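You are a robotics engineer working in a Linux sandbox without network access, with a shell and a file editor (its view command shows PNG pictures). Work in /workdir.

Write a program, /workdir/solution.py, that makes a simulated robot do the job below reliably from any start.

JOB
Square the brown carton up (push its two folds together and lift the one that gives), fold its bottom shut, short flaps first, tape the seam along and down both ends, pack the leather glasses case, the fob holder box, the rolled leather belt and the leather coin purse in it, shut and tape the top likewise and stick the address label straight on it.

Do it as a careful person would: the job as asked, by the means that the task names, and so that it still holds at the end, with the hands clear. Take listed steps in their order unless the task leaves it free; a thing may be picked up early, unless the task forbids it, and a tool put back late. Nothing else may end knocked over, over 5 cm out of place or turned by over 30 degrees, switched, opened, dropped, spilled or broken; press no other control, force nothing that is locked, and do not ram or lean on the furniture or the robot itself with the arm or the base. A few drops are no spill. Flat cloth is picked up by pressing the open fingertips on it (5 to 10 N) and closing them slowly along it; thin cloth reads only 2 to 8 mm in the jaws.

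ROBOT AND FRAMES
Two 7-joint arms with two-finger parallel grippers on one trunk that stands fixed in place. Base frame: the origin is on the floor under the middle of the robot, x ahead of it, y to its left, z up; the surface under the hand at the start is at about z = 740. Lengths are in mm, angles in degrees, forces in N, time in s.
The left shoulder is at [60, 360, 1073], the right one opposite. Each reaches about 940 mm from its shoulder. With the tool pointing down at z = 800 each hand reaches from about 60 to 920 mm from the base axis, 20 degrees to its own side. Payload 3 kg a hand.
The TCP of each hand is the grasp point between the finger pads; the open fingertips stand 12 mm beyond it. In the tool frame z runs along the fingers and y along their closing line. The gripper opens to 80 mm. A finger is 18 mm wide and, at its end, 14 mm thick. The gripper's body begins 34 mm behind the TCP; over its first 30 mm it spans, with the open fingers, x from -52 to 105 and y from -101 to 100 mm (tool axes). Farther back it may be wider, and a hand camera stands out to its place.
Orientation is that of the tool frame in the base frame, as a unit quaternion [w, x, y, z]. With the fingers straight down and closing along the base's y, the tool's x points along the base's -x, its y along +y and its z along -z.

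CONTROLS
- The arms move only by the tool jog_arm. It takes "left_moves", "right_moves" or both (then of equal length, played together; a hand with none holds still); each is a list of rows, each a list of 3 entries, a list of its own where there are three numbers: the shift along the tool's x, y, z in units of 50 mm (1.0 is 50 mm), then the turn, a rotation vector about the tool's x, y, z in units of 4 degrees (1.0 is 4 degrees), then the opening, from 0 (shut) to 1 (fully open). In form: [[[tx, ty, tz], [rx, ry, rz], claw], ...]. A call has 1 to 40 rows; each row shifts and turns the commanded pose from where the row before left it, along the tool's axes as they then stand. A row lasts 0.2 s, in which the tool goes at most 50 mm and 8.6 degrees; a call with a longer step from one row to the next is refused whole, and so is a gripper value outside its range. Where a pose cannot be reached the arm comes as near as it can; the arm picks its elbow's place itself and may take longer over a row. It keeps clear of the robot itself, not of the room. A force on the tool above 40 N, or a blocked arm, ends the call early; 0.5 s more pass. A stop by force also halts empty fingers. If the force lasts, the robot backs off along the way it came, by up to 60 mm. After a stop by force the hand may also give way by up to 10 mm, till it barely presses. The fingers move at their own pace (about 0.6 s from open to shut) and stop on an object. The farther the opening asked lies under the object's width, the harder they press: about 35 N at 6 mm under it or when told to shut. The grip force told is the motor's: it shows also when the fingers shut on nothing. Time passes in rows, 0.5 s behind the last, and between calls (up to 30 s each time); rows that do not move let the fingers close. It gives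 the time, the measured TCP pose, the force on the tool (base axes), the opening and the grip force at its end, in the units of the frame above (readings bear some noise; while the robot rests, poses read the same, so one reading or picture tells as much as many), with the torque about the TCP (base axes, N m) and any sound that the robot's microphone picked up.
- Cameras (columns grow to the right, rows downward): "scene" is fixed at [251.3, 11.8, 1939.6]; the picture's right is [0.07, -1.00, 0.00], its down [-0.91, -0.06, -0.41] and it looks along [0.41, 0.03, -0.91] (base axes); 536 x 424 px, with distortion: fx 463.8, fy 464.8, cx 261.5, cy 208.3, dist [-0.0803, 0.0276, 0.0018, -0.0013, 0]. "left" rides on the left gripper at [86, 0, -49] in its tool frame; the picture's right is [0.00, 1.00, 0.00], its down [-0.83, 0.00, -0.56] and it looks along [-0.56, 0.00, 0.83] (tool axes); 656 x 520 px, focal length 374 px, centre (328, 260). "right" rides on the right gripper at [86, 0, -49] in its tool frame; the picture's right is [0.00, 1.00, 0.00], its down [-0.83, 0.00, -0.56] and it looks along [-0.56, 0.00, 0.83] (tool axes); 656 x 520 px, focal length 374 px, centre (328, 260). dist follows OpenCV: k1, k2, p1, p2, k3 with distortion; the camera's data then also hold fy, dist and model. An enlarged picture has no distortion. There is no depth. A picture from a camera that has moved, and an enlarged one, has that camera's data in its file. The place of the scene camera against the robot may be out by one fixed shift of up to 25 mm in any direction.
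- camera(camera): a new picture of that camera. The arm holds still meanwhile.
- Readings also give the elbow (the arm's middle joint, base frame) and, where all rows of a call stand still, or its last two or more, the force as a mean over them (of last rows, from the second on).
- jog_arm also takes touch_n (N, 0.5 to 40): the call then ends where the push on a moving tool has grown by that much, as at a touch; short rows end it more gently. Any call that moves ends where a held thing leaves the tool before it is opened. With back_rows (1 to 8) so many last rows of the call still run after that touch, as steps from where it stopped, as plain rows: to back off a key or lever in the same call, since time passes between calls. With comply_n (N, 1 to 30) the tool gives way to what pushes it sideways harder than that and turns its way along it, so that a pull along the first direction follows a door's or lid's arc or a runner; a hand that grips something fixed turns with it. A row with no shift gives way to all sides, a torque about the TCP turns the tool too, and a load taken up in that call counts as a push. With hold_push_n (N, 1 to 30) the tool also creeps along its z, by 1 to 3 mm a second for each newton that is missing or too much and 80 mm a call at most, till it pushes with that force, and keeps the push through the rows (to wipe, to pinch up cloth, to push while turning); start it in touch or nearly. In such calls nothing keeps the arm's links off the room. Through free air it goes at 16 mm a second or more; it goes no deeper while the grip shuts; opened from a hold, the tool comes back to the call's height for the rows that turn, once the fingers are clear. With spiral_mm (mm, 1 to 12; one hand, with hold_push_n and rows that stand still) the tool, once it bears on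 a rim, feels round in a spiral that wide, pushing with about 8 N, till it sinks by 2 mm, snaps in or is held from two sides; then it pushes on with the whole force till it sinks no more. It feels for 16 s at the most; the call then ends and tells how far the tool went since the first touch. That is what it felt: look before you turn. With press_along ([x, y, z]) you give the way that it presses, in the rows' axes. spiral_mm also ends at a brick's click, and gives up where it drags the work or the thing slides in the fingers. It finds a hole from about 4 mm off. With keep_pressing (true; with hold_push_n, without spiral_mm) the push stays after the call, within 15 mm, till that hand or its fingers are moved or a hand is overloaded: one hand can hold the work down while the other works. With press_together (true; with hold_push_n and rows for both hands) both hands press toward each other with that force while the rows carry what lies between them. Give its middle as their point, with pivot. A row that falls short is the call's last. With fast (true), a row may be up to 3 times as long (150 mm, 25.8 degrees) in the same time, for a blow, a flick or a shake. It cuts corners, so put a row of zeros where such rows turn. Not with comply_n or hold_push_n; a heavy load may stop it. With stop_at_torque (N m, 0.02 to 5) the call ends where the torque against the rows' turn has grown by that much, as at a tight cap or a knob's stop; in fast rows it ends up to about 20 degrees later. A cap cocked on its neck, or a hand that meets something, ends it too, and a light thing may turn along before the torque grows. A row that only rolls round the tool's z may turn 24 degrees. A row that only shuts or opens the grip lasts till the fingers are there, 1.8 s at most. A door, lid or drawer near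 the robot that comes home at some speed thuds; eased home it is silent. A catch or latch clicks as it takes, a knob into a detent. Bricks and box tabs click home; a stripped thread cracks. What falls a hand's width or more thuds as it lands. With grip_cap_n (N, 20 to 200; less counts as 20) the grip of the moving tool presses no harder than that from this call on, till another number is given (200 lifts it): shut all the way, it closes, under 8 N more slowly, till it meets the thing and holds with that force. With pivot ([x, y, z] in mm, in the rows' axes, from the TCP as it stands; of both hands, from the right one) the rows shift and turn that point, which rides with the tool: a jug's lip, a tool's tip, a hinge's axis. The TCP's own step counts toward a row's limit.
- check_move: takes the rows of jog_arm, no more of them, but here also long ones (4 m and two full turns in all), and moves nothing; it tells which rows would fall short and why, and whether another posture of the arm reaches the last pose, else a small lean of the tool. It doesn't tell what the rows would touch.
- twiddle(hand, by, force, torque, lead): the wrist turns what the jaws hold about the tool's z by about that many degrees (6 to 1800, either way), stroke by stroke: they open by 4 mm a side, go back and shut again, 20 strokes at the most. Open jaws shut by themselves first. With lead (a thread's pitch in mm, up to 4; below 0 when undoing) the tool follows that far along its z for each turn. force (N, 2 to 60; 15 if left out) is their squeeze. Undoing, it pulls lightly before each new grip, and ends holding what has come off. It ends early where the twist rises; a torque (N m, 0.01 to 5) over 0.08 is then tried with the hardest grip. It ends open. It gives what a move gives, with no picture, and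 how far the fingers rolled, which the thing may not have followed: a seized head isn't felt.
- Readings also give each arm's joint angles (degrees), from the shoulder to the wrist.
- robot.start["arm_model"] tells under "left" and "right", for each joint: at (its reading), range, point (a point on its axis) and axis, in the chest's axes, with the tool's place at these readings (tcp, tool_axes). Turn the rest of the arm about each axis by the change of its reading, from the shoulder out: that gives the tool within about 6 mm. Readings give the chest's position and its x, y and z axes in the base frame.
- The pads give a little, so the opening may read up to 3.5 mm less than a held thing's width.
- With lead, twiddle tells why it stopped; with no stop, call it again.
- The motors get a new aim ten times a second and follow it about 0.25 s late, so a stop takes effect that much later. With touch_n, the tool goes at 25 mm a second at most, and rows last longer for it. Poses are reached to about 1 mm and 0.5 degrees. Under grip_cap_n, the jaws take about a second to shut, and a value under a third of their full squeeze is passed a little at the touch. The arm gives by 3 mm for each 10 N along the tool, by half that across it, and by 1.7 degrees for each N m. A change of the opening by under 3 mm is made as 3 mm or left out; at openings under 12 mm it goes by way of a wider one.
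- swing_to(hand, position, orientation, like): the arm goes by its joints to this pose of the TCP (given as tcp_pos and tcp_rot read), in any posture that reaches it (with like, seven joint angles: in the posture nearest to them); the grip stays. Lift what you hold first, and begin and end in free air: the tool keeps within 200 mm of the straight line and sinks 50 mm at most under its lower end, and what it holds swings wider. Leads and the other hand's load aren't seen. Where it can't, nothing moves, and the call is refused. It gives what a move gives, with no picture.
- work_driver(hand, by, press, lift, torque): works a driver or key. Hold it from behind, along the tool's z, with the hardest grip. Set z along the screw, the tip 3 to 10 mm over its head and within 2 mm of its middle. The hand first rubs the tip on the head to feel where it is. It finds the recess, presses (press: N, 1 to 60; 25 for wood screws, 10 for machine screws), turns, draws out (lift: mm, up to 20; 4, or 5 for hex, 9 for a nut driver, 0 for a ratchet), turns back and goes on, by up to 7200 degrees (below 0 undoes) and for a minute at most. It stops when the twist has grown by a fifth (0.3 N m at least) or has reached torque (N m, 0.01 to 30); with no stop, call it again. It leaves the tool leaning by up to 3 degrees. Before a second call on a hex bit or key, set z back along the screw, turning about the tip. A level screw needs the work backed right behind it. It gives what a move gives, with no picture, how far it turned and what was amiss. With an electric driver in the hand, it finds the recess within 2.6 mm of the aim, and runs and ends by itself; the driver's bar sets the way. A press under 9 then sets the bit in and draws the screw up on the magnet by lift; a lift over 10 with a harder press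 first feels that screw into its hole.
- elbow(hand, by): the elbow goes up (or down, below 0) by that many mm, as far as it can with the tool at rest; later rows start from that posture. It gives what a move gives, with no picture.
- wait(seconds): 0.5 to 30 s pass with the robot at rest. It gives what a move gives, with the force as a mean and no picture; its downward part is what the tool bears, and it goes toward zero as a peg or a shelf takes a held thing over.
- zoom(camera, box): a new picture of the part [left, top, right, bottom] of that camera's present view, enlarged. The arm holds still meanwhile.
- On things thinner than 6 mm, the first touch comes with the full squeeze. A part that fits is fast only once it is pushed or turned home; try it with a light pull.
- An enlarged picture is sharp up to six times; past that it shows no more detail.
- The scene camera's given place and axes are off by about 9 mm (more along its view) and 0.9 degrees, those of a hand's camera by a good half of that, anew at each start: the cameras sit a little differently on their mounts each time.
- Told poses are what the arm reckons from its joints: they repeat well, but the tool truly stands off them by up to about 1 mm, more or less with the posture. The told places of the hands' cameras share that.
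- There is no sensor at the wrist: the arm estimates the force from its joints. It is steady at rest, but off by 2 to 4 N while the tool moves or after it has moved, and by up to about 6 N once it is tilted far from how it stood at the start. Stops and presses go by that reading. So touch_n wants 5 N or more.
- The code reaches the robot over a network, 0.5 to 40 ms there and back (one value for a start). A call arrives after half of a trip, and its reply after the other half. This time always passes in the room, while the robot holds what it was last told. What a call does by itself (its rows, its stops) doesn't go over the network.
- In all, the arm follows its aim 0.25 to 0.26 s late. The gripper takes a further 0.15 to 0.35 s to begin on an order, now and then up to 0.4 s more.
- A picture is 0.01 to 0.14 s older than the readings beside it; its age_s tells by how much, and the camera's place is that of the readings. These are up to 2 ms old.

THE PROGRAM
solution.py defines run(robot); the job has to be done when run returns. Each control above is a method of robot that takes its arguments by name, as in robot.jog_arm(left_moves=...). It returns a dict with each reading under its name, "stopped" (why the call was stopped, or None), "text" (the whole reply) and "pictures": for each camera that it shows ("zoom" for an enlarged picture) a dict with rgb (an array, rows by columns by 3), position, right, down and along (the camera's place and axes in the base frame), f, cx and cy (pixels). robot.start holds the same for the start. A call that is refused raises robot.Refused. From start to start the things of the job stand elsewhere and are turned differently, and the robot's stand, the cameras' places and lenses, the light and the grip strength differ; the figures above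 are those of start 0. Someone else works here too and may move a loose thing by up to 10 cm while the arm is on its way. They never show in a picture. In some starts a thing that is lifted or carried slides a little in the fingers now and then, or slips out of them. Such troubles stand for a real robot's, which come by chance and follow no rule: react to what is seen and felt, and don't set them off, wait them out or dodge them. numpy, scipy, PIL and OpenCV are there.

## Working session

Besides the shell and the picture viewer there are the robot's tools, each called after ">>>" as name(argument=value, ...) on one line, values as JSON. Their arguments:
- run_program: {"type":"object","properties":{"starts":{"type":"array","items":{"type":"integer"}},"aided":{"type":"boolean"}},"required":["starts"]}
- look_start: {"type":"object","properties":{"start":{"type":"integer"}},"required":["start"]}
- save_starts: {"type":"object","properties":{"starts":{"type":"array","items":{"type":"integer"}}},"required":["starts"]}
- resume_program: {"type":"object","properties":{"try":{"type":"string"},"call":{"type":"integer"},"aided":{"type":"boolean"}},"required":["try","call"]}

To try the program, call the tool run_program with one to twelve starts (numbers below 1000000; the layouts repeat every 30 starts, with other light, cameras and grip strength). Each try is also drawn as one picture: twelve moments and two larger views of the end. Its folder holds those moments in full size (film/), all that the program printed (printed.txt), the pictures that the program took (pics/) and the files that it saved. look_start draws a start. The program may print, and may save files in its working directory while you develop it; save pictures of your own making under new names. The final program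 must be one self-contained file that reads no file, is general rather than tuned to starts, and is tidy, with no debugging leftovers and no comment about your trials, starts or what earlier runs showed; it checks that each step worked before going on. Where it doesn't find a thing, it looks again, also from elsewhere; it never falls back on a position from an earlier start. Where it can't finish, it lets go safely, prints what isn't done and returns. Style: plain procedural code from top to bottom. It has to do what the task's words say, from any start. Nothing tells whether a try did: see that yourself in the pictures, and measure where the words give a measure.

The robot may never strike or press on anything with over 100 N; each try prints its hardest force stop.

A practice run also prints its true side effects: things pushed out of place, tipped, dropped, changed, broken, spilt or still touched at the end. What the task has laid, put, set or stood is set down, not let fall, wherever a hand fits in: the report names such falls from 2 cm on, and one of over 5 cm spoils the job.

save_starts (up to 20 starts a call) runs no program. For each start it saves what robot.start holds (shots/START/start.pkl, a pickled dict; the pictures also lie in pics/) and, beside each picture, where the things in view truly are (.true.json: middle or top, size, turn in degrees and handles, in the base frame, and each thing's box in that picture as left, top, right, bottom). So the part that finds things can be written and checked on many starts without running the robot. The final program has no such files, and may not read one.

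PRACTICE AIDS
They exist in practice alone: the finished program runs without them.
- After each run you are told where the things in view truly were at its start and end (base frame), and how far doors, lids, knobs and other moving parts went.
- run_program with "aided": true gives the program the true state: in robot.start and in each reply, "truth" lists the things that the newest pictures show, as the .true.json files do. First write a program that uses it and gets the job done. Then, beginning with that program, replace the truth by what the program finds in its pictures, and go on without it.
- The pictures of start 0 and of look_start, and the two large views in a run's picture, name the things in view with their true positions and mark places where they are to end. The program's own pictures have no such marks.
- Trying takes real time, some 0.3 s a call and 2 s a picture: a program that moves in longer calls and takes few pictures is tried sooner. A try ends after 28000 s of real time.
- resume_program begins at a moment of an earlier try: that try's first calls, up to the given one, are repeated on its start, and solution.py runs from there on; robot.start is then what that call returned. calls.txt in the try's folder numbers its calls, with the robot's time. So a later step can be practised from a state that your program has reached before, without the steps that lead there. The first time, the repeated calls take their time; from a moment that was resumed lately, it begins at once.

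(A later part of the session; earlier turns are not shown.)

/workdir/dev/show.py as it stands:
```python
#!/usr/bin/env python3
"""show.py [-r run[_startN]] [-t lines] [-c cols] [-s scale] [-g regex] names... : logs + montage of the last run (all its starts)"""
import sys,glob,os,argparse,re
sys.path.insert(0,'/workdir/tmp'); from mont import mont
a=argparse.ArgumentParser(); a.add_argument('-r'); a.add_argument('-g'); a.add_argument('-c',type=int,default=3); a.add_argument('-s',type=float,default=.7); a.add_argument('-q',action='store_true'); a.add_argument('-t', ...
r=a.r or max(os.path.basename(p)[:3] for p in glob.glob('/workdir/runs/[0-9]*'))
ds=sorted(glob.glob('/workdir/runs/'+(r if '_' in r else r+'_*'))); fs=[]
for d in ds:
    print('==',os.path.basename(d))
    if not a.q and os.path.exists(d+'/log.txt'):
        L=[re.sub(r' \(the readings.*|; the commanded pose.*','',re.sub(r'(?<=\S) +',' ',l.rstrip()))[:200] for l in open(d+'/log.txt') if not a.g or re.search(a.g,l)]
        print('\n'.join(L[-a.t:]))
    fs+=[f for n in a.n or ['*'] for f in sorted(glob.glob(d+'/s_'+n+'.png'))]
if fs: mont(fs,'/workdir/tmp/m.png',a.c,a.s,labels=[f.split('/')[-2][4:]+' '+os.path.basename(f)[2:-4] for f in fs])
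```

>>> run_program(starts=[0,1,2,3,5,6,7,9], aided=true)

```text
start 0: the program ran to its end; ended at 1064 s after 447 calls; force stops 2, the hardest at 40 N; side effects: none; picture: runs/107_start0/film.png
truly, at the start (base frame, mm): leather glasses case middle [831.0, 333.0, 761.0], turned -95.0 degrees; brown carton inside top [676.0, 53.0, 813.0], turned -82.0 degrees; fob holder box middle [736.0, 336.0, 763.0], turned -88.0 degrees; rolled leather belt middle [642.0, 389.0, 760.0], turned 118.0 degrees; leather coin purse middle [642.0, 289.0, 757.0], turned -4.0 degrees; address label middle [746.0, -430.0, 815.0], turned -55.0 degrees; brown carton back bottom flap middle [653.0, -91.0, 751.0], turned to 0.0 degrees (shut 90.0, open 0.0); brown carton back wall middle [736.0, -80.0, 751.0], turned to 178.0 degrees (shut 90.0, open 0.0); red tape gun middle [732.0, -251.0, 769.0], turned 1.0 degrees; brown carton front bottom flap middle [634.0, 47.0, 742.0], turned to 0.0 degrees (shut 90.0, open 0.0); brown carton left bottom flap middle [634.0, 78.0, 748.0], turned to 0.0 degrees (shut 90.0, open 0.0); brown carton back top flap middle [819.0, -68.0, 751.0], turned to 0.0 degrees (shut 90.0, open 0.0); brown carton left wall middle [713.0, 89.0, 748.0], turned to 2.0 degrees (shut 90.0, open 0.0)
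truly, at the end (base frame, mm): brown carton middle [646.0, 37.0, 790.0], turned -1.0 degrees; address label middle [746.0, -430.0, 815.0], turned -55.0 degrees; label feeder middle [767.0, -415.0, 777.0], turned -55.0 degrees; red tape gun middle [734.0, -251.0, 769.0], turned 1.0 degrees; brown carton back wall middle [651.0, -106.0, 790.0], turned to 92.7 degrees (shut 90.0, open 0.0); brown carton back top flap middle [651.0, -70.0, 838.0], turned to 90.3 degrees (shut 90.0, open 0.0); order board middle [736.0, 336.0, 743.0], turned -92.0 degrees
truly, parts that move: brown carton back bottom flap turns from 90 (shut) to 0 (open) degrees: 0 at the start, -6.9 to 90.3 on the way, 90 at the end; brown carton back wall turns from 90 (shut) to 0 (open) degrees: 178 at the start, 45 to 178 on the way, 92.7 at the end; brown carton front bottom flap turns from 90 (shut) to 0 (open) degrees: 0 at the start, -6 to 90.3 on the way, 90 at the end; brown carton left bottom flap turns from 90 (shut) to 0 (open) degrees: 0 at the start, 0 to 119.2 on the way, 89.7 at the end; brown carton back top flap turns from 90 (shut) to 0 (open) degrees: 0 at the start, -114.2 to 90.3 on the way, 90.3 at the end; brown carton left wall turns from 90 (shut) to 0 (open) degrees: 2 at the start, 2 to 135 on the way, 87.3 at the end; brown carton left top flap turns from 90 (shut) to 0 (open) degrees: 0 at the start, -0.1 to 107.4 on the way, 90 at the end; brown carton front top flap turns from 90 (shut) to 0 (open) degrees: 0 at the start, -115.3 to 90.3 on the way, 90.3 at the end
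While trying to pack the glasses case: stopped in row 5 (left hand): the held thing left the tool; the commanded pose is now the measured one
While trying to peel the label: stopped (right hand): the arm was blocked (hand on something outside); the commanded pose is now the measured one
While trying to peel the label: stopped in row 3 (right hand): the arm was blocked; the commanded pose is now the measured one
While trying to peel the label: stopped (right hand): the force on the tool passed its limit at 40 N (the readings are from after the stop); the commanded pose is now the measured one
While trying to peel the label: stopped (right hand): the arm was blocked; the commanded pose is now the measured one
While trying to peel the label: stopped (right hand): the force on the tool passed its limit at 40 N (the readings are from after the stop); the commanded pose is now the measured one
Not done: peel the label; stick the label on

start 1: the program ran to its end; ended at 1247 s after 501 calls; force stops 1, the hardest at 40 N; side effects: none; picture: runs/107_start1/film.png
truly, at the start (base frame, mm): brown carton middle [688.0, 81.0, 742.0], turned -68.0 degrees; leather glasses case middle [832.0, 339.0, 761.0], turned -87.0 degrees; brown carton inside top [649.0, 65.0, 813.0], turned -68.0 degrees; fob holder box middle [738.0, 329.0, 763.0], turned -80.0 degrees; rolled leather belt middle [638.0, 369.0, 760.0], turned 126.0 degrees; leather coin purse middle [651.0, 270.0, 757.0], turned 4.0 degrees; address label middle [783.0, -413.0, 815.0], turned -104.0 degrees; brown carton back bottom flap middle [662.0, -80.0, 751.0], turned to 0.0 degrees (shut 90.0, open 0.0); brown carton right bottom flap middle [676.0, -107.0, 744.0], turned to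 -0.0 degrees (shut 90.0, open 0.0); brown carton front bottom flap middle [610.0, 50.0, 742.0], turned to 0.0 degrees (shut 90.0, open 0.0); red tape gun middle [732.0, -253.0, 769.0], turned 2.0 degrees; brown carton back wall middle [739.0, -50.0, 751.0], turned to 178.0 degrees (shut 90.0, open 0.0); brown carton left bottom flap middle [603.0, 79.0, 748.0], turned to 0.0 degrees (shut 90.0, open 0.0); order board middle [738.0, 329.0, 743.0], turned -84.0 degrees; brown carton left wall middle [677.0, 109.0, 748.0], turned to 2.0 degrees (shut 90.0, open 0.0); brown carton back top flap middle [817.0, -19.0, 751.0], turned to 0.0 degrees (shut 90.0, open 0.0)
truly, at the end (base frame, mm): brown carton middle [648.0, 35.0, 790.0], turned 0.0 degrees; address label middle [649.0, -5.0, 840.0], turned -91.0 degrees; brown carton back top flap middle [648.0, -73.0, 838.0], turned to 90.2 degrees (shut 90.0, open 0.0); brown carton front top flap middle [648.0, 0.0, 838.0], turned to 90.3 degrees (shut 90.0, open 0.0); order board middle [738.0, 329.0, 743.0], turned -84.0 degrees; brown carton left top flap middle [582.0, -36.0, 834.0], turned to 89.9 degrees (shut 90.0, open 0.0); brown carton back wall middle [648.0, -108.0, 790.0], turned to 90.3 degrees (shut 90.0, open 0.0); brown carton right top flap middle [714.0, -37.0, 834.0], turned to 89.9 degrees (shut 90.0, open 0.0); red tape gun middle [736.0, -254.0, 769.0], turned 2.0 degrees; brown carton left wall middle [546.0, -36.0, 790.0], turned to 89.7 degrees (shut 90.0, open 0.0); brown carton right wall middle [750.0, -37.0, 790.0], turned to 89.7 degrees (shut 90.0, open 0.0); brown carton left bottom flap middle [582.0, -36.0, 745.0], turned to 89.7 degrees (shut 90.0, open 0.0); label feeder middle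 [808.0, -419.0, 777.0], turned -104.0 degrees
truly, parts that move: brown carton back bottom flap turns from 90 (shut) to 0 (open) degrees: 0 at the start, -7.3 to 90.3 on the way, 90 at the end; brown carton right bottom flap turns from 90 (shut) to 0 (open) degrees: -0 at the start, -0 to 117.8 on the way, 89.7 at the end; brown carton front bottom flap turns from 90 (shut) to 0 (open) degrees: 0 at the start, -6.8 to 90.3 on the way, 90 at the end; brown carton back wall turns from 90 (shut) to 0 (open) degrees: 178 at the start, 45 to 178 on the way, 90.3 at the end; brown carton left bottom flap turns from 90 (shut) to 0 (open) degrees: 0 at the start, 0 to 121.7 on the way, 89.7 at the end; brown carton left wall turns from 90 (shut) to 0 (open) degrees: 2 at the start, 2 to 135 on the way, 89.7 at the end; brown carton back top flap turns from 90 (shut) to 0 (open) degrees: 0 at the start, -112.9 to 90.3 on the way, 90.2 at the end; brown carton left top flap turns from 90 (shut) to 0 (open) degrees: 0 at the start, 0 to 107.4 on the way, 89.9 at the end
While trying to open the carton and stand it on end: stopped in row 5 (right hand): the force on the tool passed its limit at 40 N (the readings are from after the stop); the commanded pose is now the measured one
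While trying to fold the bottom shut: the long flaps did not stay folded
While trying to tape the top: stopped in row 4 (right hand): the held thing left the tool; the commanded pose is now the measured one
The carton is packed, taped and labelled.

start 2: the program ran to its end; ended at 1137 s after 473 calls; force stops 0; side effects: none; picture: runs/107_start2/film.png
truly, at the start (base frame, mm): brown carton middle [706.0, 116.0, 742.0], turned -86.0 degrees; leather glasses case middle [825.0, 345.0, 761.0], turned -94.0 degrees; brown carton inside top [665.0, 113.0, 813.0], turned -86.0 degrees; fob holder box middle [730.0, 346.0, 763.0], turned -87.0 degrees; rolled leather belt middle [636.0, 398.0, 760.0], turned 119.0 degrees; leather coin purse middle [637.0, 298.0, 757.0], turned -3.0 degrees; address label middle [809.0, -433.0, 815.0], turned -95.0 degrees; brown carton back bottom flap middle [633.0, -30.0, 751.0], turned to 0.0 degrees (shut 90.0, open 0.0); brown carton back wall middle [717.0, -24.0, 751.0], turned to 178.0 degrees (shut 90.0, open 0.0); red tape gun middle [730.0, -269.0, 769.0], turned 7.0 degrees; brown carton back top flap middle [800.0, -18.0, 751.0], turned to 0.0 degrees (shut 90.0, open 0.0); brown carton front bottom flap middle [623.0, 110.0, 742.0], turned to 0.0 degrees (shut 90.0, open 0.0); brown carton left bottom flap middle [625.0, 140.0, 748.0], turned to 0.0 degrees (shut 90.0, open 0.0); brown carton left wall middle [704.0, 146.0, 748.0], turned to 2.0 degrees (shut 90.0, open 0.0); brown carton front top flap middle [790.0, 122.0, 742.0], turned to 0.0 degrees (shut 90.0, open 0.0); order board middle [730.0, 346.0, 743.0], turned -91.0 degrees
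truly, at the end (base frame, mm): brown carton middle [640.0, 31.0, 790.0], turned 1.0 degrees; address label middle [652.0, -13.0, 840.0], turned -89.0 degrees; brown carton back top flap middle [648.0, -77.0, 838.0], turned to 90.2 degrees (shut 90.0, open 0.0); brown carton front top flap middle [641.0, -5.0, 838.0], turned to 90.3 degrees (shut 90.0, open 0.0); brown carton left top flap middle [578.0, -40.0, 834.0], turned to 89.9 degrees (shut 90.0, open 0.0); order board middle [730.0, 346.0, 743.0], turned -91.0 degrees; brown carton back wall middle [648.0, -113.0, 790.0], turned to 92.7 degrees (shut 90.0, open 0.0); brown carton right top flap middle [710.0, -42.0, 834.0], turned to 89.9 degrees (shut 90.0, open 0.0); red tape gun middle [733.0, -270.0, 769.0], turned 8.0 degrees; brown carton left wall middle [542.0, -42.0, 790.0], turned to 87.3 degrees (shut 90.0, open 0.0); brown carton right wall middle [746.0, -40.0, 790.0], turned to 87.3 degrees (shut 90.0, open 0.0)
truly, parts that move: brown carton back bottom flap turns from 90 (shut) to 0 (open) degrees: 0 at the start, -6.8 to 90.3 on the way, 90 at the end; brown carton back wall turns from 90 (shut) to 0 (open) degrees: 178 at the start, 45 to 178 on the way, 92.7 at the end; brown carton back top flap turns from 90 (shut) to 0 (open) degrees: 0 at the start, -113.6 to 90.3 on the way, 90.2 at the end; brown carton front bottom flap turns from 90 (shut) to 0 (open) degrees: 0 at the start, -4.4 to 90.3 on the way, 90 at the end; brown carton left bottom flap turns from 90 (shut) to 0 (open) degrees: 0 at the start, 0 to 118.7 on the way, 89.7 at the end; brown carton left wall turns from 90 (shut) to 0 (open) degrees: 2 at the start, 2 to 135 on the way, 87.3 at the end; brown carton front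 top flap turns from 90 (shut) to 0 (open) degrees: 0 at the start, -115.1 to 90.3 on the way, 90.3 at the end; brown carton left top flap turns from 90 (shut) to 0 (open) degrees: 0 at the start, 0 to 107.5 on the way, 89.9 at the end
While trying to pack the belt: stopped in row 3 (left hand): the held thing left the tool; the commanded pose is now the measured one
While trying to pack the coin purse: stopped in row 5 (left hand): the held thing left the tool; the commanded pose is now the measured one
The carton is packed, taped and labelled.

start 3: the program ran to its end; ended at 1038 s after 404 calls; force stops 0; side effects: none; picture: runs/107_start3/film.png
truly, at the start (base frame, mm): brown carton middle [689.0, 90.0, 742.0], turned -87.0 degrees; leather glasses case middle [827.0, 321.0, 761.0], turned -96.0 degrees; brown carton inside top [647.0, 88.0, 813.0], turned -87.0 degrees; fob holder box middle [732.0, 326.0, 763.0], turned -89.0 degrees; rolled leather belt middle [639.0, 380.0, 760.0], turned 117.0 degrees; leather coin purse middle [637.0, 280.0, 757.0], turned -5.0 degrees; address label middle [771.0, -415.0, 815.0], turned -105.0 degrees; brown carton back bottom flap middle [613.0, -54.0, 751.0], turned to 0.0 degrees (shut 90.0, open 0.0); brown carton back wall middle [697.0, -49.0, 751.0], turned to 178.0 degrees (shut 90.0, open 0.0); red tape gun middle [739.0, -256.0, 769.0], turned -5.0 degrees; brown carton front bottom flap middle [605.0, 85.0, 742.0], turned to 0.0 degrees (shut 90.0, open 0.0); brown carton back top flap middle [781.0, -45.0, 751.0], turned to 0.0 degrees (shut 90.0, open 0.0); brown carton left bottom flap middle [607.0, 116.0, 748.0], turned to 0.0 degrees (shut 90.0, open 0.0); order board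 middle [732.0, 326.0, 743.0], turned -93.0 degrees; brown carton left wall middle [687.0, 120.0, 748.0], turned to 2.0 degrees (shut 90.0, open 0.0); label feeder middle [796.0, -422.0, 777.0], turned -105.0 degrees
truly, at the end (base frame, mm): brown carton middle [645.0, 32.0, 790.0], turned 0.0 degrees; address label middle [648.0, -13.0, 840.0], turned -90.0 degrees; brown carton back top flap middle [652.0, -76.0, 838.0], turned to 90.2 degrees (shut 90.0, open 0.0); brown carton front top flap middle [645.0, -4.0, 838.0], turned to 90.3 degrees (shut 90.0, open 0.0); order board middle [732.0, 326.0, 743.0], turned -93.0 degrees; brown carton left top flap middle [582.0, -39.0, 834.0], turned to 89.9 degrees (shut 90.0, open 0.0); brown carton back wall middle [652.0, -112.0, 790.0], turned to 92.7 degrees (shut 90.0, open 0.0); brown carton right top flap middle [715.0, -41.0, 834.0], turned to 89.9 degrees (shut 90.0, open 0.0); red tape gun middle [741.0, -257.0, 769.0], turned -5.0 degrees; brown carton left wall middle [547.0, -41.0, 790.0], turned to 87.3 degrees (shut 90.0, open 0.0); brown carton right wall middle [750.0, -40.0, 790.0], turned to 87.3 degrees (shut 90.0, open 0.0); label feeder middle [796.0, -422.0, 777.0], turned -105.0 degrees
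truly, parts that move: brown carton back bottom flap turns from 90 (shut) to 0 (open) degrees: 0 at the start, -6.8 to 90.3 on the way, 90 at the end; brown carton back wall turns from 90 (shut) to 0 (open) degrees: 178 at the start, 45 to 178 on the way, 92.7 at the end; brown carton front bottom flap turns from 90 (shut) to 0 (open) degrees: 0 at the start, -2.5 to 90.3 on the way, 90 at the end; brown carton back top flap turns from 90 (shut) to 0 (open) degrees: 0 at the start, -113.6 to 90.3 on the way, 90.2 at the end; brown carton left bottom flap turns from 90 (shut) to 0 (open) degrees: 0 at the start, 0 to 120.6 on the way, 89.7 at the end; brown carton left wall turns from 90 (shut) to 0 (open) degrees: 2 at the start, 2 to 135 on the way, 87.3 at the end; brown carton left top flap turns from 90 (shut) to 0 (open) degrees: 0 at the start, -0.1 to 107.4 on the way, 89.9 at the end; brown carton front top flap turns from 90 (shut) to 0 (open) degrees: 0 at the start, -112.6 to 90.3 on the way, 90.3 at the end
The carton is packed, taped and labelled.

start 5: the program ran to its end; ended at 1189 s after 509 calls; force stops 0; side effects: none; picture: runs/107_start5/film.png
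truly, at the start (base frame, mm): brown carton middle [736.0, 91.0, 742.0], turned -99.0 degrees; leather glasses case middle [825.0, 335.0, 761.0], turned -93.0 degrees; brown carton inside top [694.0, 98.0, 813.0], turned -99.0 degrees; fob holder box middle [730.0, 335.0, 763.0], turned -86.0 degrees; rolled leather belt middle [635.0, 385.0, 760.0], turned 120.0 degrees; leather coin purse middle [638.0, 285.0, 757.0], turned -2.0 degrees; address label middle [808.0, -418.0, 815.0], turned -68.0 degrees; brown carton back bottom flap middle [631.0, -34.0, 751.0], turned to 0.0 degrees (shut 90.0, open 0.0); brown carton right bottom flap middle [630.0, -64.0, 744.0], turned to -0.0 degrees (shut 90.0, open 0.0); brown carton back wall middle [713.0, -47.0, 751.0], turned to 178.0 degrees (shut 90.0, open 0.0); brown carton front bottom flap middle [653.0, 105.0, 742.0], turned to 0.0 degrees (shut 90.0, open 0.0); red tape gun middle [707.0, -242.0, 769.0], turned -3.0 degrees; brown carton left bottom flap middle [662.0, 134.0, 748.0], turned to 0.0 degrees (shut 90.0, open 0.0); brown carton back top flap middle [796.0, -60.0, 751.0], turned to 0.0 degrees (shut 90.0, open 0.0); brown carton left wall middle [740.0, 121.0, 748.0], turned to 2.0 degrees (shut 90.0, open 0.0); brown carton front top flap middle [818.0, 78.0, 742.0], turned to 0.0 degrees (shut 90.0, open 0.0)
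truly, at the end (base frame, mm): brown carton middle [641.0, 35.0, 790.0], turned 0.0 degrees; address label middle [651.0, -8.0, 840.0], turned -90.0 degrees; brown carton back top flap middle [647.0, -73.0, 838.0], turned to 90.2 degrees (shut 90.0, open 0.0); brown carton front top flap middle [641.0, -1.0, 838.0], turned to 90.3 degrees (shut 90.0, open 0.0); order board middle [730.0, 335.0, 743.0], turned -90.0 degrees; brown carton left top flap middle [578.0, -35.0, 834.0], turned to 89.9 degrees (shut 90.0, open 0.0); brown carton back wall middle [647.0, -109.0, 790.0], turned to 92.7 degrees (shut 90.0, open 0.0); brown carton right top flap middle [710.0, -39.0, 834.0], turned to 89.9 degrees (shut 90.0, open 0.0); red tape gun middle [708.0, -243.0, 769.0], turned -3.0 degrees; brown carton left wall middle [542.0, -37.0, 790.0], turned to 87.3 degrees (shut 90.0, open 0.0); brown carton right wall middle [746.0, -37.0, 790.0], turned to 87.3 degrees (shut 90.0, open 0.0); label feeder middle [832.0, -408.0, 777.0], turned -68.0 degrees
truly, parts that move: brown carton back bottom flap turns from 90 (shut) to 0 (open) degrees: 0 at the start, -6.8 to 90.3 on the way, 90 at the end; brown carton right bottom flap turns from 90 (shut) to 0 (open) degrees: -0 at the start, -0 to 117.7 on the way, 89.7 at the end; brown carton back wall turns from 90 (shut) to 0 (open) degrees: 178 at the start, 45 to 178 on the way, 92.7 at the end; brown carton front bottom flap turns from 90 (shut) to 0 (open) degrees: 0 at the start, -6.4 to 90.4 on the way, 90 at the end; brown carton left bottom flap turns from 90 (shut) to 0 (open) degrees: 0 at the start, 0 to 120.6 on the way, 89.7 at the end; brown carton back top flap turns from 90 (shut) to 0 (open) degrees: 0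 at the start, -114.9 to 90.3 on the way, 90.2 at the end; brown carton left wall turns from 90 (shut) to 0 (open) degrees: 2 at the start, 2 to 135 on the way, 87.3 at the end; brown carton front top flap turns from 90 (shut) to 0 (open) degrees: 0 at the start, -114.3 to 90.3 on the way, 90.3 at the end
While trying to tape the bottom: stopped in row 8 (right hand): the held thing left the tool; the commanded pose is now the measured one
While trying to pack the glasses case: stopped in row 6 (left hand): the held thing left the tool; the commanded pose is now the measured one
While trying to pack the glasses case: stopped in row 15 (left hand): the held thing left the tool; the commanded pose is now the measured one
The carton is packed, taped and labelled.

start 6: the program ran to its end; ended at 1013 s after 425 calls; force stops 0; side effects: order label is still touched; picture: runs/107_start6/film.png
truly, at the start (base frame, mm): brown carton middle [710.0, 84.0, 742.0], turned -113.0 degrees; leather glasses case middle [835.0, 342.0, 761.0], turned -94.0 degrees; brown carton inside top [671.0, 100.0, 813.0], turned -113.0 degrees; fob holder box middle [740.0, 345.0, 763.0], turned -87.0 degrees; rolled leather belt middle [646.0, 397.0, 760.0], turned 119.0 degrees; leather coin purse middle [647.0, 297.0, 757.0], turned -3.0 degrees; address label middle [788.0, -418.0, 815.0], turned -120.0 degrees; brown carton right bottom flap middle [570.0, -42.0, 744.0], turned to -0.0 degrees (shut 90.0, open 0.0); brown carton back bottom flap middle [578.0, -13.0, 751.0], turned to 0.0 degrees (shut 90.0, open 0.0); brown carton back wall middle [656.0, -45.0, 751.0], turned to 178.0 degrees (shut 90.0, open 0.0); order board middle [740.0, 345.0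, 743.0], turned -91.0 degrees; brown carton left bottom flap middle [648.0, 142.0, 748.0], turned to 0.0 degrees (shut 90.0, open 0.0); brown carton back top flap middle [733.0, -78.0, 751.0], turned to 0.0 degrees (shut 90.0, open 0.0); brown carton front bottom flap middle [632.0, 116.0, 742.0], turned to 0.0 degrees (shut 90.0, open 0.0); brown carton left wall middle [721.0, 111.0, 748.0], turned to 2.0 degrees (shut 90.0, open 0.0); red tape gun middle [728.0, -249.0, 769.0], turned -1.0 degrees
truly, at the end (base frame, mm): brown carton middle [644.0, 36.0, 790.0], turned 0.0 degrees; address label middle [668.0, -355.0, 1083.0], turned -118.0 degrees; brown carton front top flap middle [644.0, 0.0, 838.0], turned to 90.3 degrees (shut 90.0, open 0.0); red tape gun middle [730.0, -248.0, 769.0], turned 0.0 degrees; brown carton left top flap middle [581.0, -34.0, 834.0], turned to 90.0 degrees (shut 90.0, open 0.0); brown carton back top flap middle [650.0, -72.0, 838.0], turned to 90.3 degrees (shut 90.0, open 0.0); label feeder middle [810.0, -431.0, 777.0], turned -120.0 degrees; brown carton back wall middle [649.0, -108.0, 790.0], turned to 92.7 degrees (shut 90.0, open 0.0); brown carton right top flap middle [713.0, -38.0, 834.0], turned to 90.0 degrees (shut 90.0, open 0.0); order board middle [740.0, 345.0, 743.0], turned -91.0 degrees; brown carton left wall middle [545.0, -36.0, 790.0], turned to 87.3 degrees (shut 90.0, open 0.0); brown carton front bottom flap middle [644.0, 0.0, 742.0], turned to 90.0 degrees (shut 90.0, open 0.0)
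truly, parts that move: brown carton right bottom flap turns from 90 (shut) to 0 (open) degrees: -0 at the start, -0 to 115.9 on the way, 89.7 at the end; brown carton back bottom flap turns from 90 (shut) to 0 (open) degrees: 0 at the start, -6.9 to 90.3 on the way, 90 at the end; brown carton back wall turns from 90 (shut) to 0 (open) degrees: 178 at the start, 45 to 178 on the way, 92.7 at the end; brown carton left bottom flap turns from 90 (shut) to 0 (open) degrees: 0 at the start, 0 to 114.1 on the way, 89.7 at the end; brown carton back top flap turns from 90 (shut) to 0 (open) degrees: 0 at the start, -112.9 to 90.3 on the way, 90.3 at the end; brown carton front bottom flap turns from 90 (shut) to 0 (open) degrees: 0 at the start, -5.1 to 90.3 on the way, 90 at the end; brown carton left wall turns from 90 (shut) to 0 (open) degrees: 2 at the start, 2 to 135 on the way, 87.3 at the end; brown carton left top flap turns from 90 (shut) to 0 (open) degrees: 0 at the start, -0.1 to 107.4 on the way, 90 at the end
While trying to stick the label on: swing_to was refused: it found no way there; nothing moved
While trying to stick the label on: swing_to was refused: it found no way there; nothing moved
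While trying to stick the label on: swing_to was refused: it found no way there; nothing moved
While trying to stick the label on: swing_to was refused: it found no way there; nothing moved
While trying to stick the label on: swing_to was refused: it found no way there; nothing moved
Not done: stick the label on

start 7: the program ran to its end; ended at 1051 s after 418 calls; force stops 0; side effects: none; picture: runs/107_start7/film.png
truly, at the start (base frame, mm): leather glasses case middle [829.0, 329.0, 761.0], turned -89.0 degrees; brown carton inside top [706.0, 83.0, 813.0], turned -105.0 degrees; fob holder box middle [734.0, 322.0, 763.0], turned -82.0 degrees; rolled leather belt middle [636.0, 365.0, 760.0], turned 124.0 degrees; leather coin purse middle [646.0, 265.0, 757.0], turned 2.0 degrees; address label middle [775.0, -399.0, 815.0], turned -99.0 degrees; red tape gun middle [732.0, -248.0, 769.0], turned -2.0 degrees; brown carton right bottom flap middle [626.0, -72.0, 744.0], turned to -0.0 degrees (shut 90.0, open 0.0); brown carton right wall middle [703.0, -93.0, 744.0], turned to 2.0 degrees (shut 90.0, open 0.0); brown carton back bottom flap middle [630.0, -42.0, 751.0], turned to 0.0 degrees (shut 90.0, open 0.0); brown carton back wall middle [711.0, -64.0, 751.0], turned to 178.0 degrees (shut 90.0, open 0.0); brown carton right top flap middle [780.0, -113.0, 744.0], turned to -0.0 degrees (shut 90.0, open 0.0); brown carton back top flap middle [792.0, -85.0, 751.0], turned to 0.0 degrees (shut 90.0, open 0.0); label feeder middle [801.0, -403.0, 777.0], turned -99.0 degrees; brown carton left bottom flap middle [678.0, 121.0, 748.0], turned to 0.0 degrees (shut 90.0, open 0.0); brown carton front bottom flap middle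 [666.0, 93.0, 742.0], turned to 0.0 degrees (shut 90.0, open 0.0)
truly, at the end (base frame, mm): brown carton middle [647.0, 34.0, 790.0], turned 0.0 degrees; address label middle [657.0, -10.0, 840.0], turned -90.0 degrees; brown carton back top flap middle [653.0, -74.0, 838.0], turned to 90.2 degrees (shut 90.0, open 0.0); brown carton front top flap middle [646.0, -2.0, 838.0], turned to 90.3 degrees (shut 90.0, open 0.0); order board middle [734.0, 322.0, 743.0], turned -86.0 degrees; brown carton left top flap middle [583.0, -36.0, 834.0], turned to 89.9 degrees (shut 90.0, open 0.0); brown carton back wall middle [653.0, -110.0, 790.0], turned to 92.7 degrees (shut 90.0, open 0.0); brown carton right top flap middle [716.0, -40.0, 834.0], turned to 89.9 degrees (shut 90.0, open 0.0); red tape gun middle [733.0, -249.0, 769.0], turned -1.0 degrees; brown carton left wall middle [548.0, -38.0, 790.0], turned to 87.3 degrees (shut 90.0, open 0.0); brown carton right wall middle [752.0, -38.0, 790.0], turned to 87.3 degrees (shut 90.0, open 0.0); brown carton left bottom flap middle [583.0, -36.0, 745.0], turned to 89.7 degrees (shut 90.0, open 0.0); label feeder middle [801.0, -403.0, 777.0], turned -99.0 degrees
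truly, parts that move: brown carton right bottom flap turns from 90 (shut) to 0 (open) degrees: -0 at the start, -0 to 119.5 on the way, 89.7 at the end; brown carton right wall turns from 90 (shut) to 0 (open) degrees: 2 at the start, 2 to 135 on the way, 87.3 at the end; brown carton back bottom flap turns from 90 (shut) to 0 (open) degrees: 0 at the start, -6.9 to 90.3 on the way, 90 at the end; brown carton back wall turns from 90 (shut) to 0 (open) degrees: 178 at the start, 45 to 178 on the way, 92.7 at the end; brown carton right top flap turns from 90 (shut) to 0 (open) degrees: -0 at the start, -1.5 to 94.5 on the way, 89.9 at the end; brown carton back top flap turns from 90 (shut) to 0 (open) degrees: 0 at the start, -113.9 to 90.3 on the way, 90.2 at the end; brown carton left bottom flap turns from 90 (shut) to 0 (open) degrees: 0 at the start, 0 to 117.8 on the way, 89.7 at the end; brown carton front bottom flap turns from 90 (shut) to 0 (open) degrees: 0 at the start, -5.6 to 90.3 on the way, 90 at the end
While trying to pack the fob holder box: stopped in row 22 (left hand): the held thing left the tool; the commanded pose is now the measured one
The carton is packed, taped and labelled.

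start 9: the program ran to its end; ended at 1022 s after 402 calls; force stops 0; side effects: none; picture: runs/107_start9/film.png
truly, at the start (base frame, mm): brown carton middle [715.0, 66.0, 742.0], turned -105.0 degrees; leather glasses case middle [836.0, 332.0, 761.0], turned -88.0 degrees; brown carton inside top [674.0, 77.0, 813.0], turned -105.0 degrees; fob holder box middle [742.0, 323.0, 763.0], turned -81.0 degrees; rolled leather belt middle [642.0, 364.0, 760.0], turned 125.0 degrees; leather coin purse middle [655.0, 265.0, 757.0], turned 3.0 degrees; address label middle [791.0, -431.0, 815.0], turned -99.0 degrees; brown carton right bottom flap middle [593.0, -77.0, 744.0], turned to -0.0 degrees (shut 90.0, open 0.0); brown carton back bottom flap middle [597.0, -47.0, 751.0], turned to 0.0 degrees (shut 90.0, open 0.0); brown carton right wall middle [670.0, -98.0, 744.0], turned to 2.0 degrees (shut 90.0, open 0.0); brown carton back wall middle [678.0, -69.0, 751.0], turned to 178.0 degrees (shut 90.0, open 0.0); brown carton right top flap middle [747.0, -119.0, 744.0], turned to -0.0 degrees (shut 90.0, open 0.0); red tape gun middle [739.0, -262.0, 769.0], turned 3.0 degrees; brown carton back top flap middle [759.0, -91.0, 751.0], turned to 0.0 degrees (shut 90.0, open 0.0); brown carton front bottom flap middle [634.0, 88.0, 742.0], turned to 0.0 degrees (shut 90.0, open 0.0); brown carton left bottom flap middle [645.0, 116.0, 748.0], turned to 0.0 degrees (shut 90.0, open 0.0)
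truly, at the end (base frame, mm): brown carton middle [644.0, 37.0, 790.0], turned 1.0 degrees; address label middle [651.0, -7.0, 840.0], turned -90.0 degrees; brown carton back top flap middle [652.0, -71.0, 838.0], turned to 90.2 degrees (shut 90.0, open 0.0); brown carton front top flap middle [644.0, 1.0, 838.0], turned to 90.3 degrees (shut 90.0, open 0.0); order board middle [742.0, 323.0, 743.0], turned -85.0 degrees; brown carton left top flap middle [582.0, -34.0, 834.0], turned to 89.9 degrees (shut 90.0, open 0.0); brown carton back wall middle [652.0, -107.0, 790.0], turned to 92.7 degrees (shut 90.0, open 0.0); brown carton right top flap middle [714.0, -36.0, 834.0], turned to 89.9 degrees (shut 90.0, open 0.0); red tape gun middle [740.0, -263.0, 769.0], turned 2.0 degrees; brown carton left wall middle [546.0, -36.0, 790.0], turned to 87.3 degrees (shut 90.0, open 0.0); brown carton right wall middle [750.0, -34.0, 790.0], turned to 87.3 degrees (shut 90.0, open 0.0); brown carton left bottom flap middle [582.0, -34.0, 745.0], turned to 89.7 degrees (shut 90.0, open 0.0); label feeder middle [817.0, -435.0, 777.0], turned -99.0 degrees
truly, parts that move: brown carton right bottom flap turns from 90 (shut) to 0 (open) degrees: -0 at the start, -0 to 118.5 on the way, 89.7 at the end; brown carton back bottom flap turns from 90 (shut) to 0 (open) degrees: 0 at the start, -6.6 to 90.3 on the way, 90 at the end; brown carton right wall turns from 90 (shut) to 0 (open) degrees: 2 at the start, 2 to 135 on the way, 87.3 at the end; brown carton back wall turns from 90 (shut) to 0 (open) degrees: 178 at the start, 45 to 178 on the way, 92.7 at the end; brown carton right top flap turns from 90 (shut) to 0 (open) degrees: -0 at the start, -1.5 to 94.5 on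 the way, 89.9 at the end; brown carton back top flap turns from 90 (shut) to 0 (open) degrees: 0 at the start, -113.8 to 90.3 on the way, 90.2 at the end; brown carton front bottom flap turns from 90 (shut) to 0 (open) degrees: 0 at the start, -6.4 to 90.3 on the way, 90 at the end; brown carton left bottom flap turns from 90 (shut) to 0 (open) degrees: 0 at the start, 0 to 118.6 on the way, 89.7 at the end
The carton is packed, taped and labelled.
```

```bash
cd /workdir && python3 dev/show.py -t 24 -c 4 -s 0.6 -g 'RETRY|FAIL|!|slip|real|taped|END' 4end | cut -c1-170
```

```text
== 107_start0
  FAIL withdraw:244 [ -6 -22 -1 139 -1 63 -8] [ 49 24 -74 123 69 65 -22] [ 480.6 419.5 1089.6] [ 620.2 -480.7 993.3] F [1.7 0.4 0.8] [-0.7 0.7 1.4]
RETRY 395 While trying to peel the label: stopped in row 3 (right hand): the arm was blocked
  ! 399 ['stopped in row 2 (right hand): the arm was blocked (hand on something outside)
  FAIL retreat:255 [ 49 23 -75 124 68 65 -21] [ 618. -480.8 996.2] F [-1. 1.5 2.1]
  ! 400 ['stopped in row 3 (right hand): the arm was blocked
  FAIL retreat:257 [ 52 20 -78 123 66 65 -19] [ 618.1 -480.8 1014.9] F [ 0.2 1. -0.7]
  ! 410 ['stopped (right hand): the force on the tool passed its limit at 40 N
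RETRY 410 While trying to peel the label: stopped (right hand): the force on the tool passed its limit at 40 N
  ! 414 ['stopped in row 2 (right hand): the arm was blocked
  FAIL retreat:255 [ 33 28 -57 121 66 67 -26] [ 608.8 -469.8 920.3] F [-2.8 0.4 0.9]
  ! 425 ['stopped (right hand): the arm was blocked
RETRY 425 While trying to peel the label: stopped (right hand): the arm was blocked
  ! 429 ['stopped in row 2 (right hand): the arm was blocked
  FAIL retreat:255 [ 34 28 -58 120 60 65 -23] [ 603.2 -490.4 918.6] F [-1.5 -0.5 -1. ]
  ! 440 ['stopped (right hand): the force on the tool passed its limit at 40 N
RETRY 440 While trying to peel the label: stopped (right hand): the force on the tool passed its limit at 40 N
  ! 444 ['stopped in row 3 (right hand): the arm was blocked
  FAIL retreat:255 [ 27 25 -50 120 59 68 -26] [ 604.1 -467. 921.3] F [-2.4 1.2 -0.7]
  ! 445 ['stopped in row 4 (right hand): the arm was blocked
  FAIL retreat:257 [ 30 17 -54 119 51 69 -19] [ 604. -466.8 984.8] F [-1.2 -0.2 -1.5]
  ! 446 ['stopped in row 2 (right hand): the arm was blocked
  FAIL withdraw:244 [ -6 -22 -2 139 -1 63 -7] [ 30 17 -54 118 50 70 -18] [ 479.9 420. 1088.9] [ 603.5 -466. 988.9] F [0.9 1.3 2.1] [-3.2 -0.7 -2.2]
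END 446 Not done: peel the label; stick the label on
real s 1476 robot s 1064 calls 447
== 107_start1
  ! 51 ['stopped in row 5 (right hand): the force on the tool passed its limit at 40 N
  FAIL push_folds:714 [ 17 41 11 112 14 21 -76] [ 8 19 6 123 10 36 -86] [608.2 61.3 756.7] [ 615.6 -216.2 885.8] F [1.2 1.8 0.1] [-0.1 -2.8 0.2]
RETRY 51 While trying to open the carton and stand it on end: stopped in row 5 (right hand): the force on the tool passed its limit at 40 N
RETRY 130 While trying to fold the bottom shut: the long flaps did not stay folded
  slip 197 1975
  ! 206 ['heard: snap']
  ! 212 ["stopped in row 14 (right hand): touch
  taped 227 True [70 68 66 67 71 71 73 72 71 70 69 68 68 98 90 92]
  ! 376 ['stopped in row 4 (right hand): the held thing left the tool
  FAIL pick_gun:1095 [ 22 22 -12 129 13 4 -184] [ 671.5 -274.3 888.6] F [ 0.7 -0.1 1.3]
RETRY 376 While trying to tape the top: stopped in row 4 (right hand): the held thing left the tool
  ! 399 ["stopped in row 14 (right hand): touch
  slip 426 3326
  ! 435 ['heard: snap']
  ! 441 ["stopped in row 14 (right hand): touch
  taped 456 True [69 67 64 63 65 69 70 71 69 67 70 67 70 97 89 90]
  ! 472 stick_label:1376 swing_to was refused: it found no way there; nothing moved
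END 500 The carton is packed, taped and labelled.
real s 1791 robot s 1247 calls 501
== 107_start2
  slip 169 2140
  ! 178 ['heard: snap']
  ! 184 ["stopped in row 14 (right hand): touch
  taped 199 True [71 67 66 68 70 71 75 72 72 71 73 70 71 89 88 90]
  ! 272 ['stopped in row 3 (left hand): the held thing left the tool
  FAIL cross_over:1233 [-11 20 7 122 -4 38 -46] [632.8 399. 880.6] F [-1. -1.4 0.7]
RETRY 272 While trying to pack the belt: stopped in row 3 (left hand): the held thing left the tool
  ! 312 ['heard: thud', 'stopped in row 5 (left hand): the held thing left the tool
  FAIL cross_over:1233 [ 3 19 5 117 -2 44 6] [649.1 282.7 916.8] F [-0.6 -1.6 -0.1]
RETRY 312 While trying to pack the coin purse: stopped in row 5 (left hand): the held thing left the tool
  slip 401 2650
  ! 410 ['heard: snap']
  ! 416 ["stopped in row 14 (right hand): touch
  taped 431 True [ 70 62 62 61 67 70 72 71 71 70 76 72 72 102 109 99]
END 472 The carton is packed, taped and labelled.
real s 1662 robot s 1137 calls 473
== 107_start3
  slip 146 1492
  ! 155 ['heard: snap']
  ! 161 ["stopped in row 14 (right hand): touch
  taped 176 True [67 65 62 64 62 68 69 68 71 68 74 71 65 96 88 96]
  slip 332 1385
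  ! 341 ['heard: snap']
  ! 347 ["stopped in row 13 (right hand): touch
  taped 362 True [ 66 60 60 56 63 65 69 68 68 68 74 70 73 107 98 98]
END 403 The carton is packed, taped and labelled.
real s 1568 robot s 1038 calls 404
== 107_start5
  ! 153 ['stopped in row 8 (right hand): the held thing left the tool
  FAIL pick_gun:1094 [ 25 28 -16 133 -14 -5 -150] [ 641.3 -257.7 828.3] F [ 0.8 -0.4 1.7]
RETRY 153 While trying to tape the bottom: stopped in row 8 (right hand): the held thing left the tool
  ! 176 ["stopped in row 14 (right hand): touch
  slip 203 1510
  ! 212 ['heard: snap']
  ! 218 ["stopped in row 13 (right hand): touch
  taped 233 True [70 64 63 68 66 70 73 69 72 73 75 71 72 96 93 92]
  ! 273 ['stopped in row 6 (left hand): the held thing left the tool
  FAIL pick_item:1270 [ -7 59 14 65 -14 57 -85] [826. 335.3 823.7] F [-0.4 0.3 -0.1]
RETRY 273 While trying to pack the glasses case: stopped in row 6 (left hand): the held thing left the tool
  ! 297 ['heard: thud', 'stopped in row 15 (left hand): the held thing left the tool
  FAIL cross_over:1233 [ 6 28 14 98 -8 54 -133] [692.6 153.8 945.8] F [-0.7 -1.2 0.4]
RETRY 297 While trying to pack the glasses case: stopped in row 15 (left hand): the held thing left the tool
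  slip 434 1464
  ! 443 ['heard: snap']
  ! 449 ["stopped in row 14 (right hand): touch
  taped 464 True [67 62 63 62 65 68 68 70 70 69 76 70 74 98 99 92]
  ! 480 stick_label:1376 swing_to was refused: it found no way there; nothing moved
END 508 The carton is packed, taped and labelled.
real s 1709 robot s 1189 calls 509
== 107_start6
  ! 395 ['right hand out of reach, approached as far as the arm can: row 4 (row 4: joint 5, 6 at its end (1 is at the shoulder); short by 21.0 mm and 1.0 degrees)']
  FAIL retreat:257 [ 69 23 -64 102 164 -33 -36] [ 635. -333.9 1101.5] F [ 2.8 -1.6 -2.1]
  ! 398 carton_views:613 swing_to was refused: it found no way there; nothing moved
  ! 399 carton_views:613 swing_to was refused: it found no way there; nothing moved
RETRY 399 While trying to stick the label on: swing_to was refused: it found no way there; nothing moved
  ! 402 ['right hand out of reach, approached as far as the arm can: row 1 (row 1: joint 5, 6 at its end (1 is at the shoulder); short by 19.0 mm and 0.0 degrees)']
  FAIL retreat:257 [ 68 22 -63 102 163 -33 -36] [ 635.3 -334.8 1105.6] F [ 2.5 -0.9 -3.1]
  ! 405 carton_views:613 swing_to was refused: it found no way there; nothing moved
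  ! 406 carton_views:613 swing_to was refused: it found no way there; nothing moved
RETRY 406 While trying to stick the label on: swing_to was refused: it found no way there; nothing moved
  ! 409 ['right hand out of reach, approached as far as the arm can: row 1 (row 1: joint 5, 6 at its end (1 is at the shoulder); short by 13.0 mm and 1.0 degrees)']
  FAIL retreat:257 [ 70 21 -65 102 161 -33 -35] [ 633.4 -336.2 1114.8] F [ 3. -1. -1.5]
  ! 412 carton_views:613 swing_to was refused: it found no way there; nothing moved
  ! 413 carton_views:613 swing_to was refused: it found no way there; nothing moved
RETRY 413 While trying to stick the label on: swing_to was refused: it found no way there; nothing moved
  ! 416 ['right hand out of reach, approached as far as the arm can: row 1 (row 1: joint 5, 6 at its end (1 is at the shoulder); short by 10.0 mm and 1.0 degrees)']
  FAIL retreat:257 [ 72 21 -68 102 164 -32 -38] [ 633.5 -336.9 1121.9] F [ 3.4 -1.6 -3.5]
  ! 419 carton_views:613 swing_to was refused: it found no way there; nothing moved
  ! 420 carton_views:613 swing_to was refused: it found no way there; nothing moved
RETRY 420 While trying to stick the label on: swing_to was refused: it found no way there; nothing moved
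  ! 423 ['right hand out of reach, approached as far as the arm can: row 1 (row 1: joint 5, 6 at its end (1 is at the shoulder); short by 20.0 mm and 1.0 degrees)']
  FAIL retreat:257 [ 73 20 -68 102 163 -33 -37] [ 632.9 -337.5 1130.1] F [ 4.6 -0.3 -2.2]
END 424 Not done: stick the label on
real s 1468 robot s 1013 calls 425
== 107_start7
  slip 146 2536
  ! 155 ['heard: snap']
  ! 161 ["stopped in row 14 (right hand): touch
  taped 176 True [68 65 63 64 67 69 71 70 71 72 70 68 61 85 83 85]
  ! 233 ['heard: thud', 'stopped in row 22 (left hand): the held thing left the tool
  FAIL cross_over:1233 [ 4 36 39 96 -25 58 -130] [607. -35.5 944.5] F [-0.5 -1.1 -1.3]
RETRY 233 While trying to pack the fob holder box: stopped in row 22 (left hand): the held thing left the tool
  slip 340 2449
  ! 349 ['heard: snap']
  ! 355 ["stopped in row 14 (right hand): touch
  ! 359 carton_views:613 swing_to was refused: it found no way there; nothing moved
  taped 373 True [67 62 62 60 64 68 71 72 71 72 73 69 70 94 89 86]
  ! 389 stick_label:1376 swing_to was refused: it found no way there; nothing moved
END 417 The carton is packed, taped and labelled.
real s 1550 robot s 1050 calls 418
== 107_start9
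  slip 146 2620
  ! 155 ['heard: snap']
  ! 161 ["stopped in row 14 (right hand): touch
  taped 176 True [68 65 64 70 72 73 76 74 74 74 74 71 69 89 91 90]
  slip 330 2549
  ! 339 ['heard: snap']
  ! 345 ["stopped in row 14 (right hand): touch
  taped 360 True [65 63 62 62 67 72 74 75 73 74 73 71 70 94 93 92]
END 401 The carton is packed, taped and labelled.
real s 1524 robot s 1022 calls 402
```

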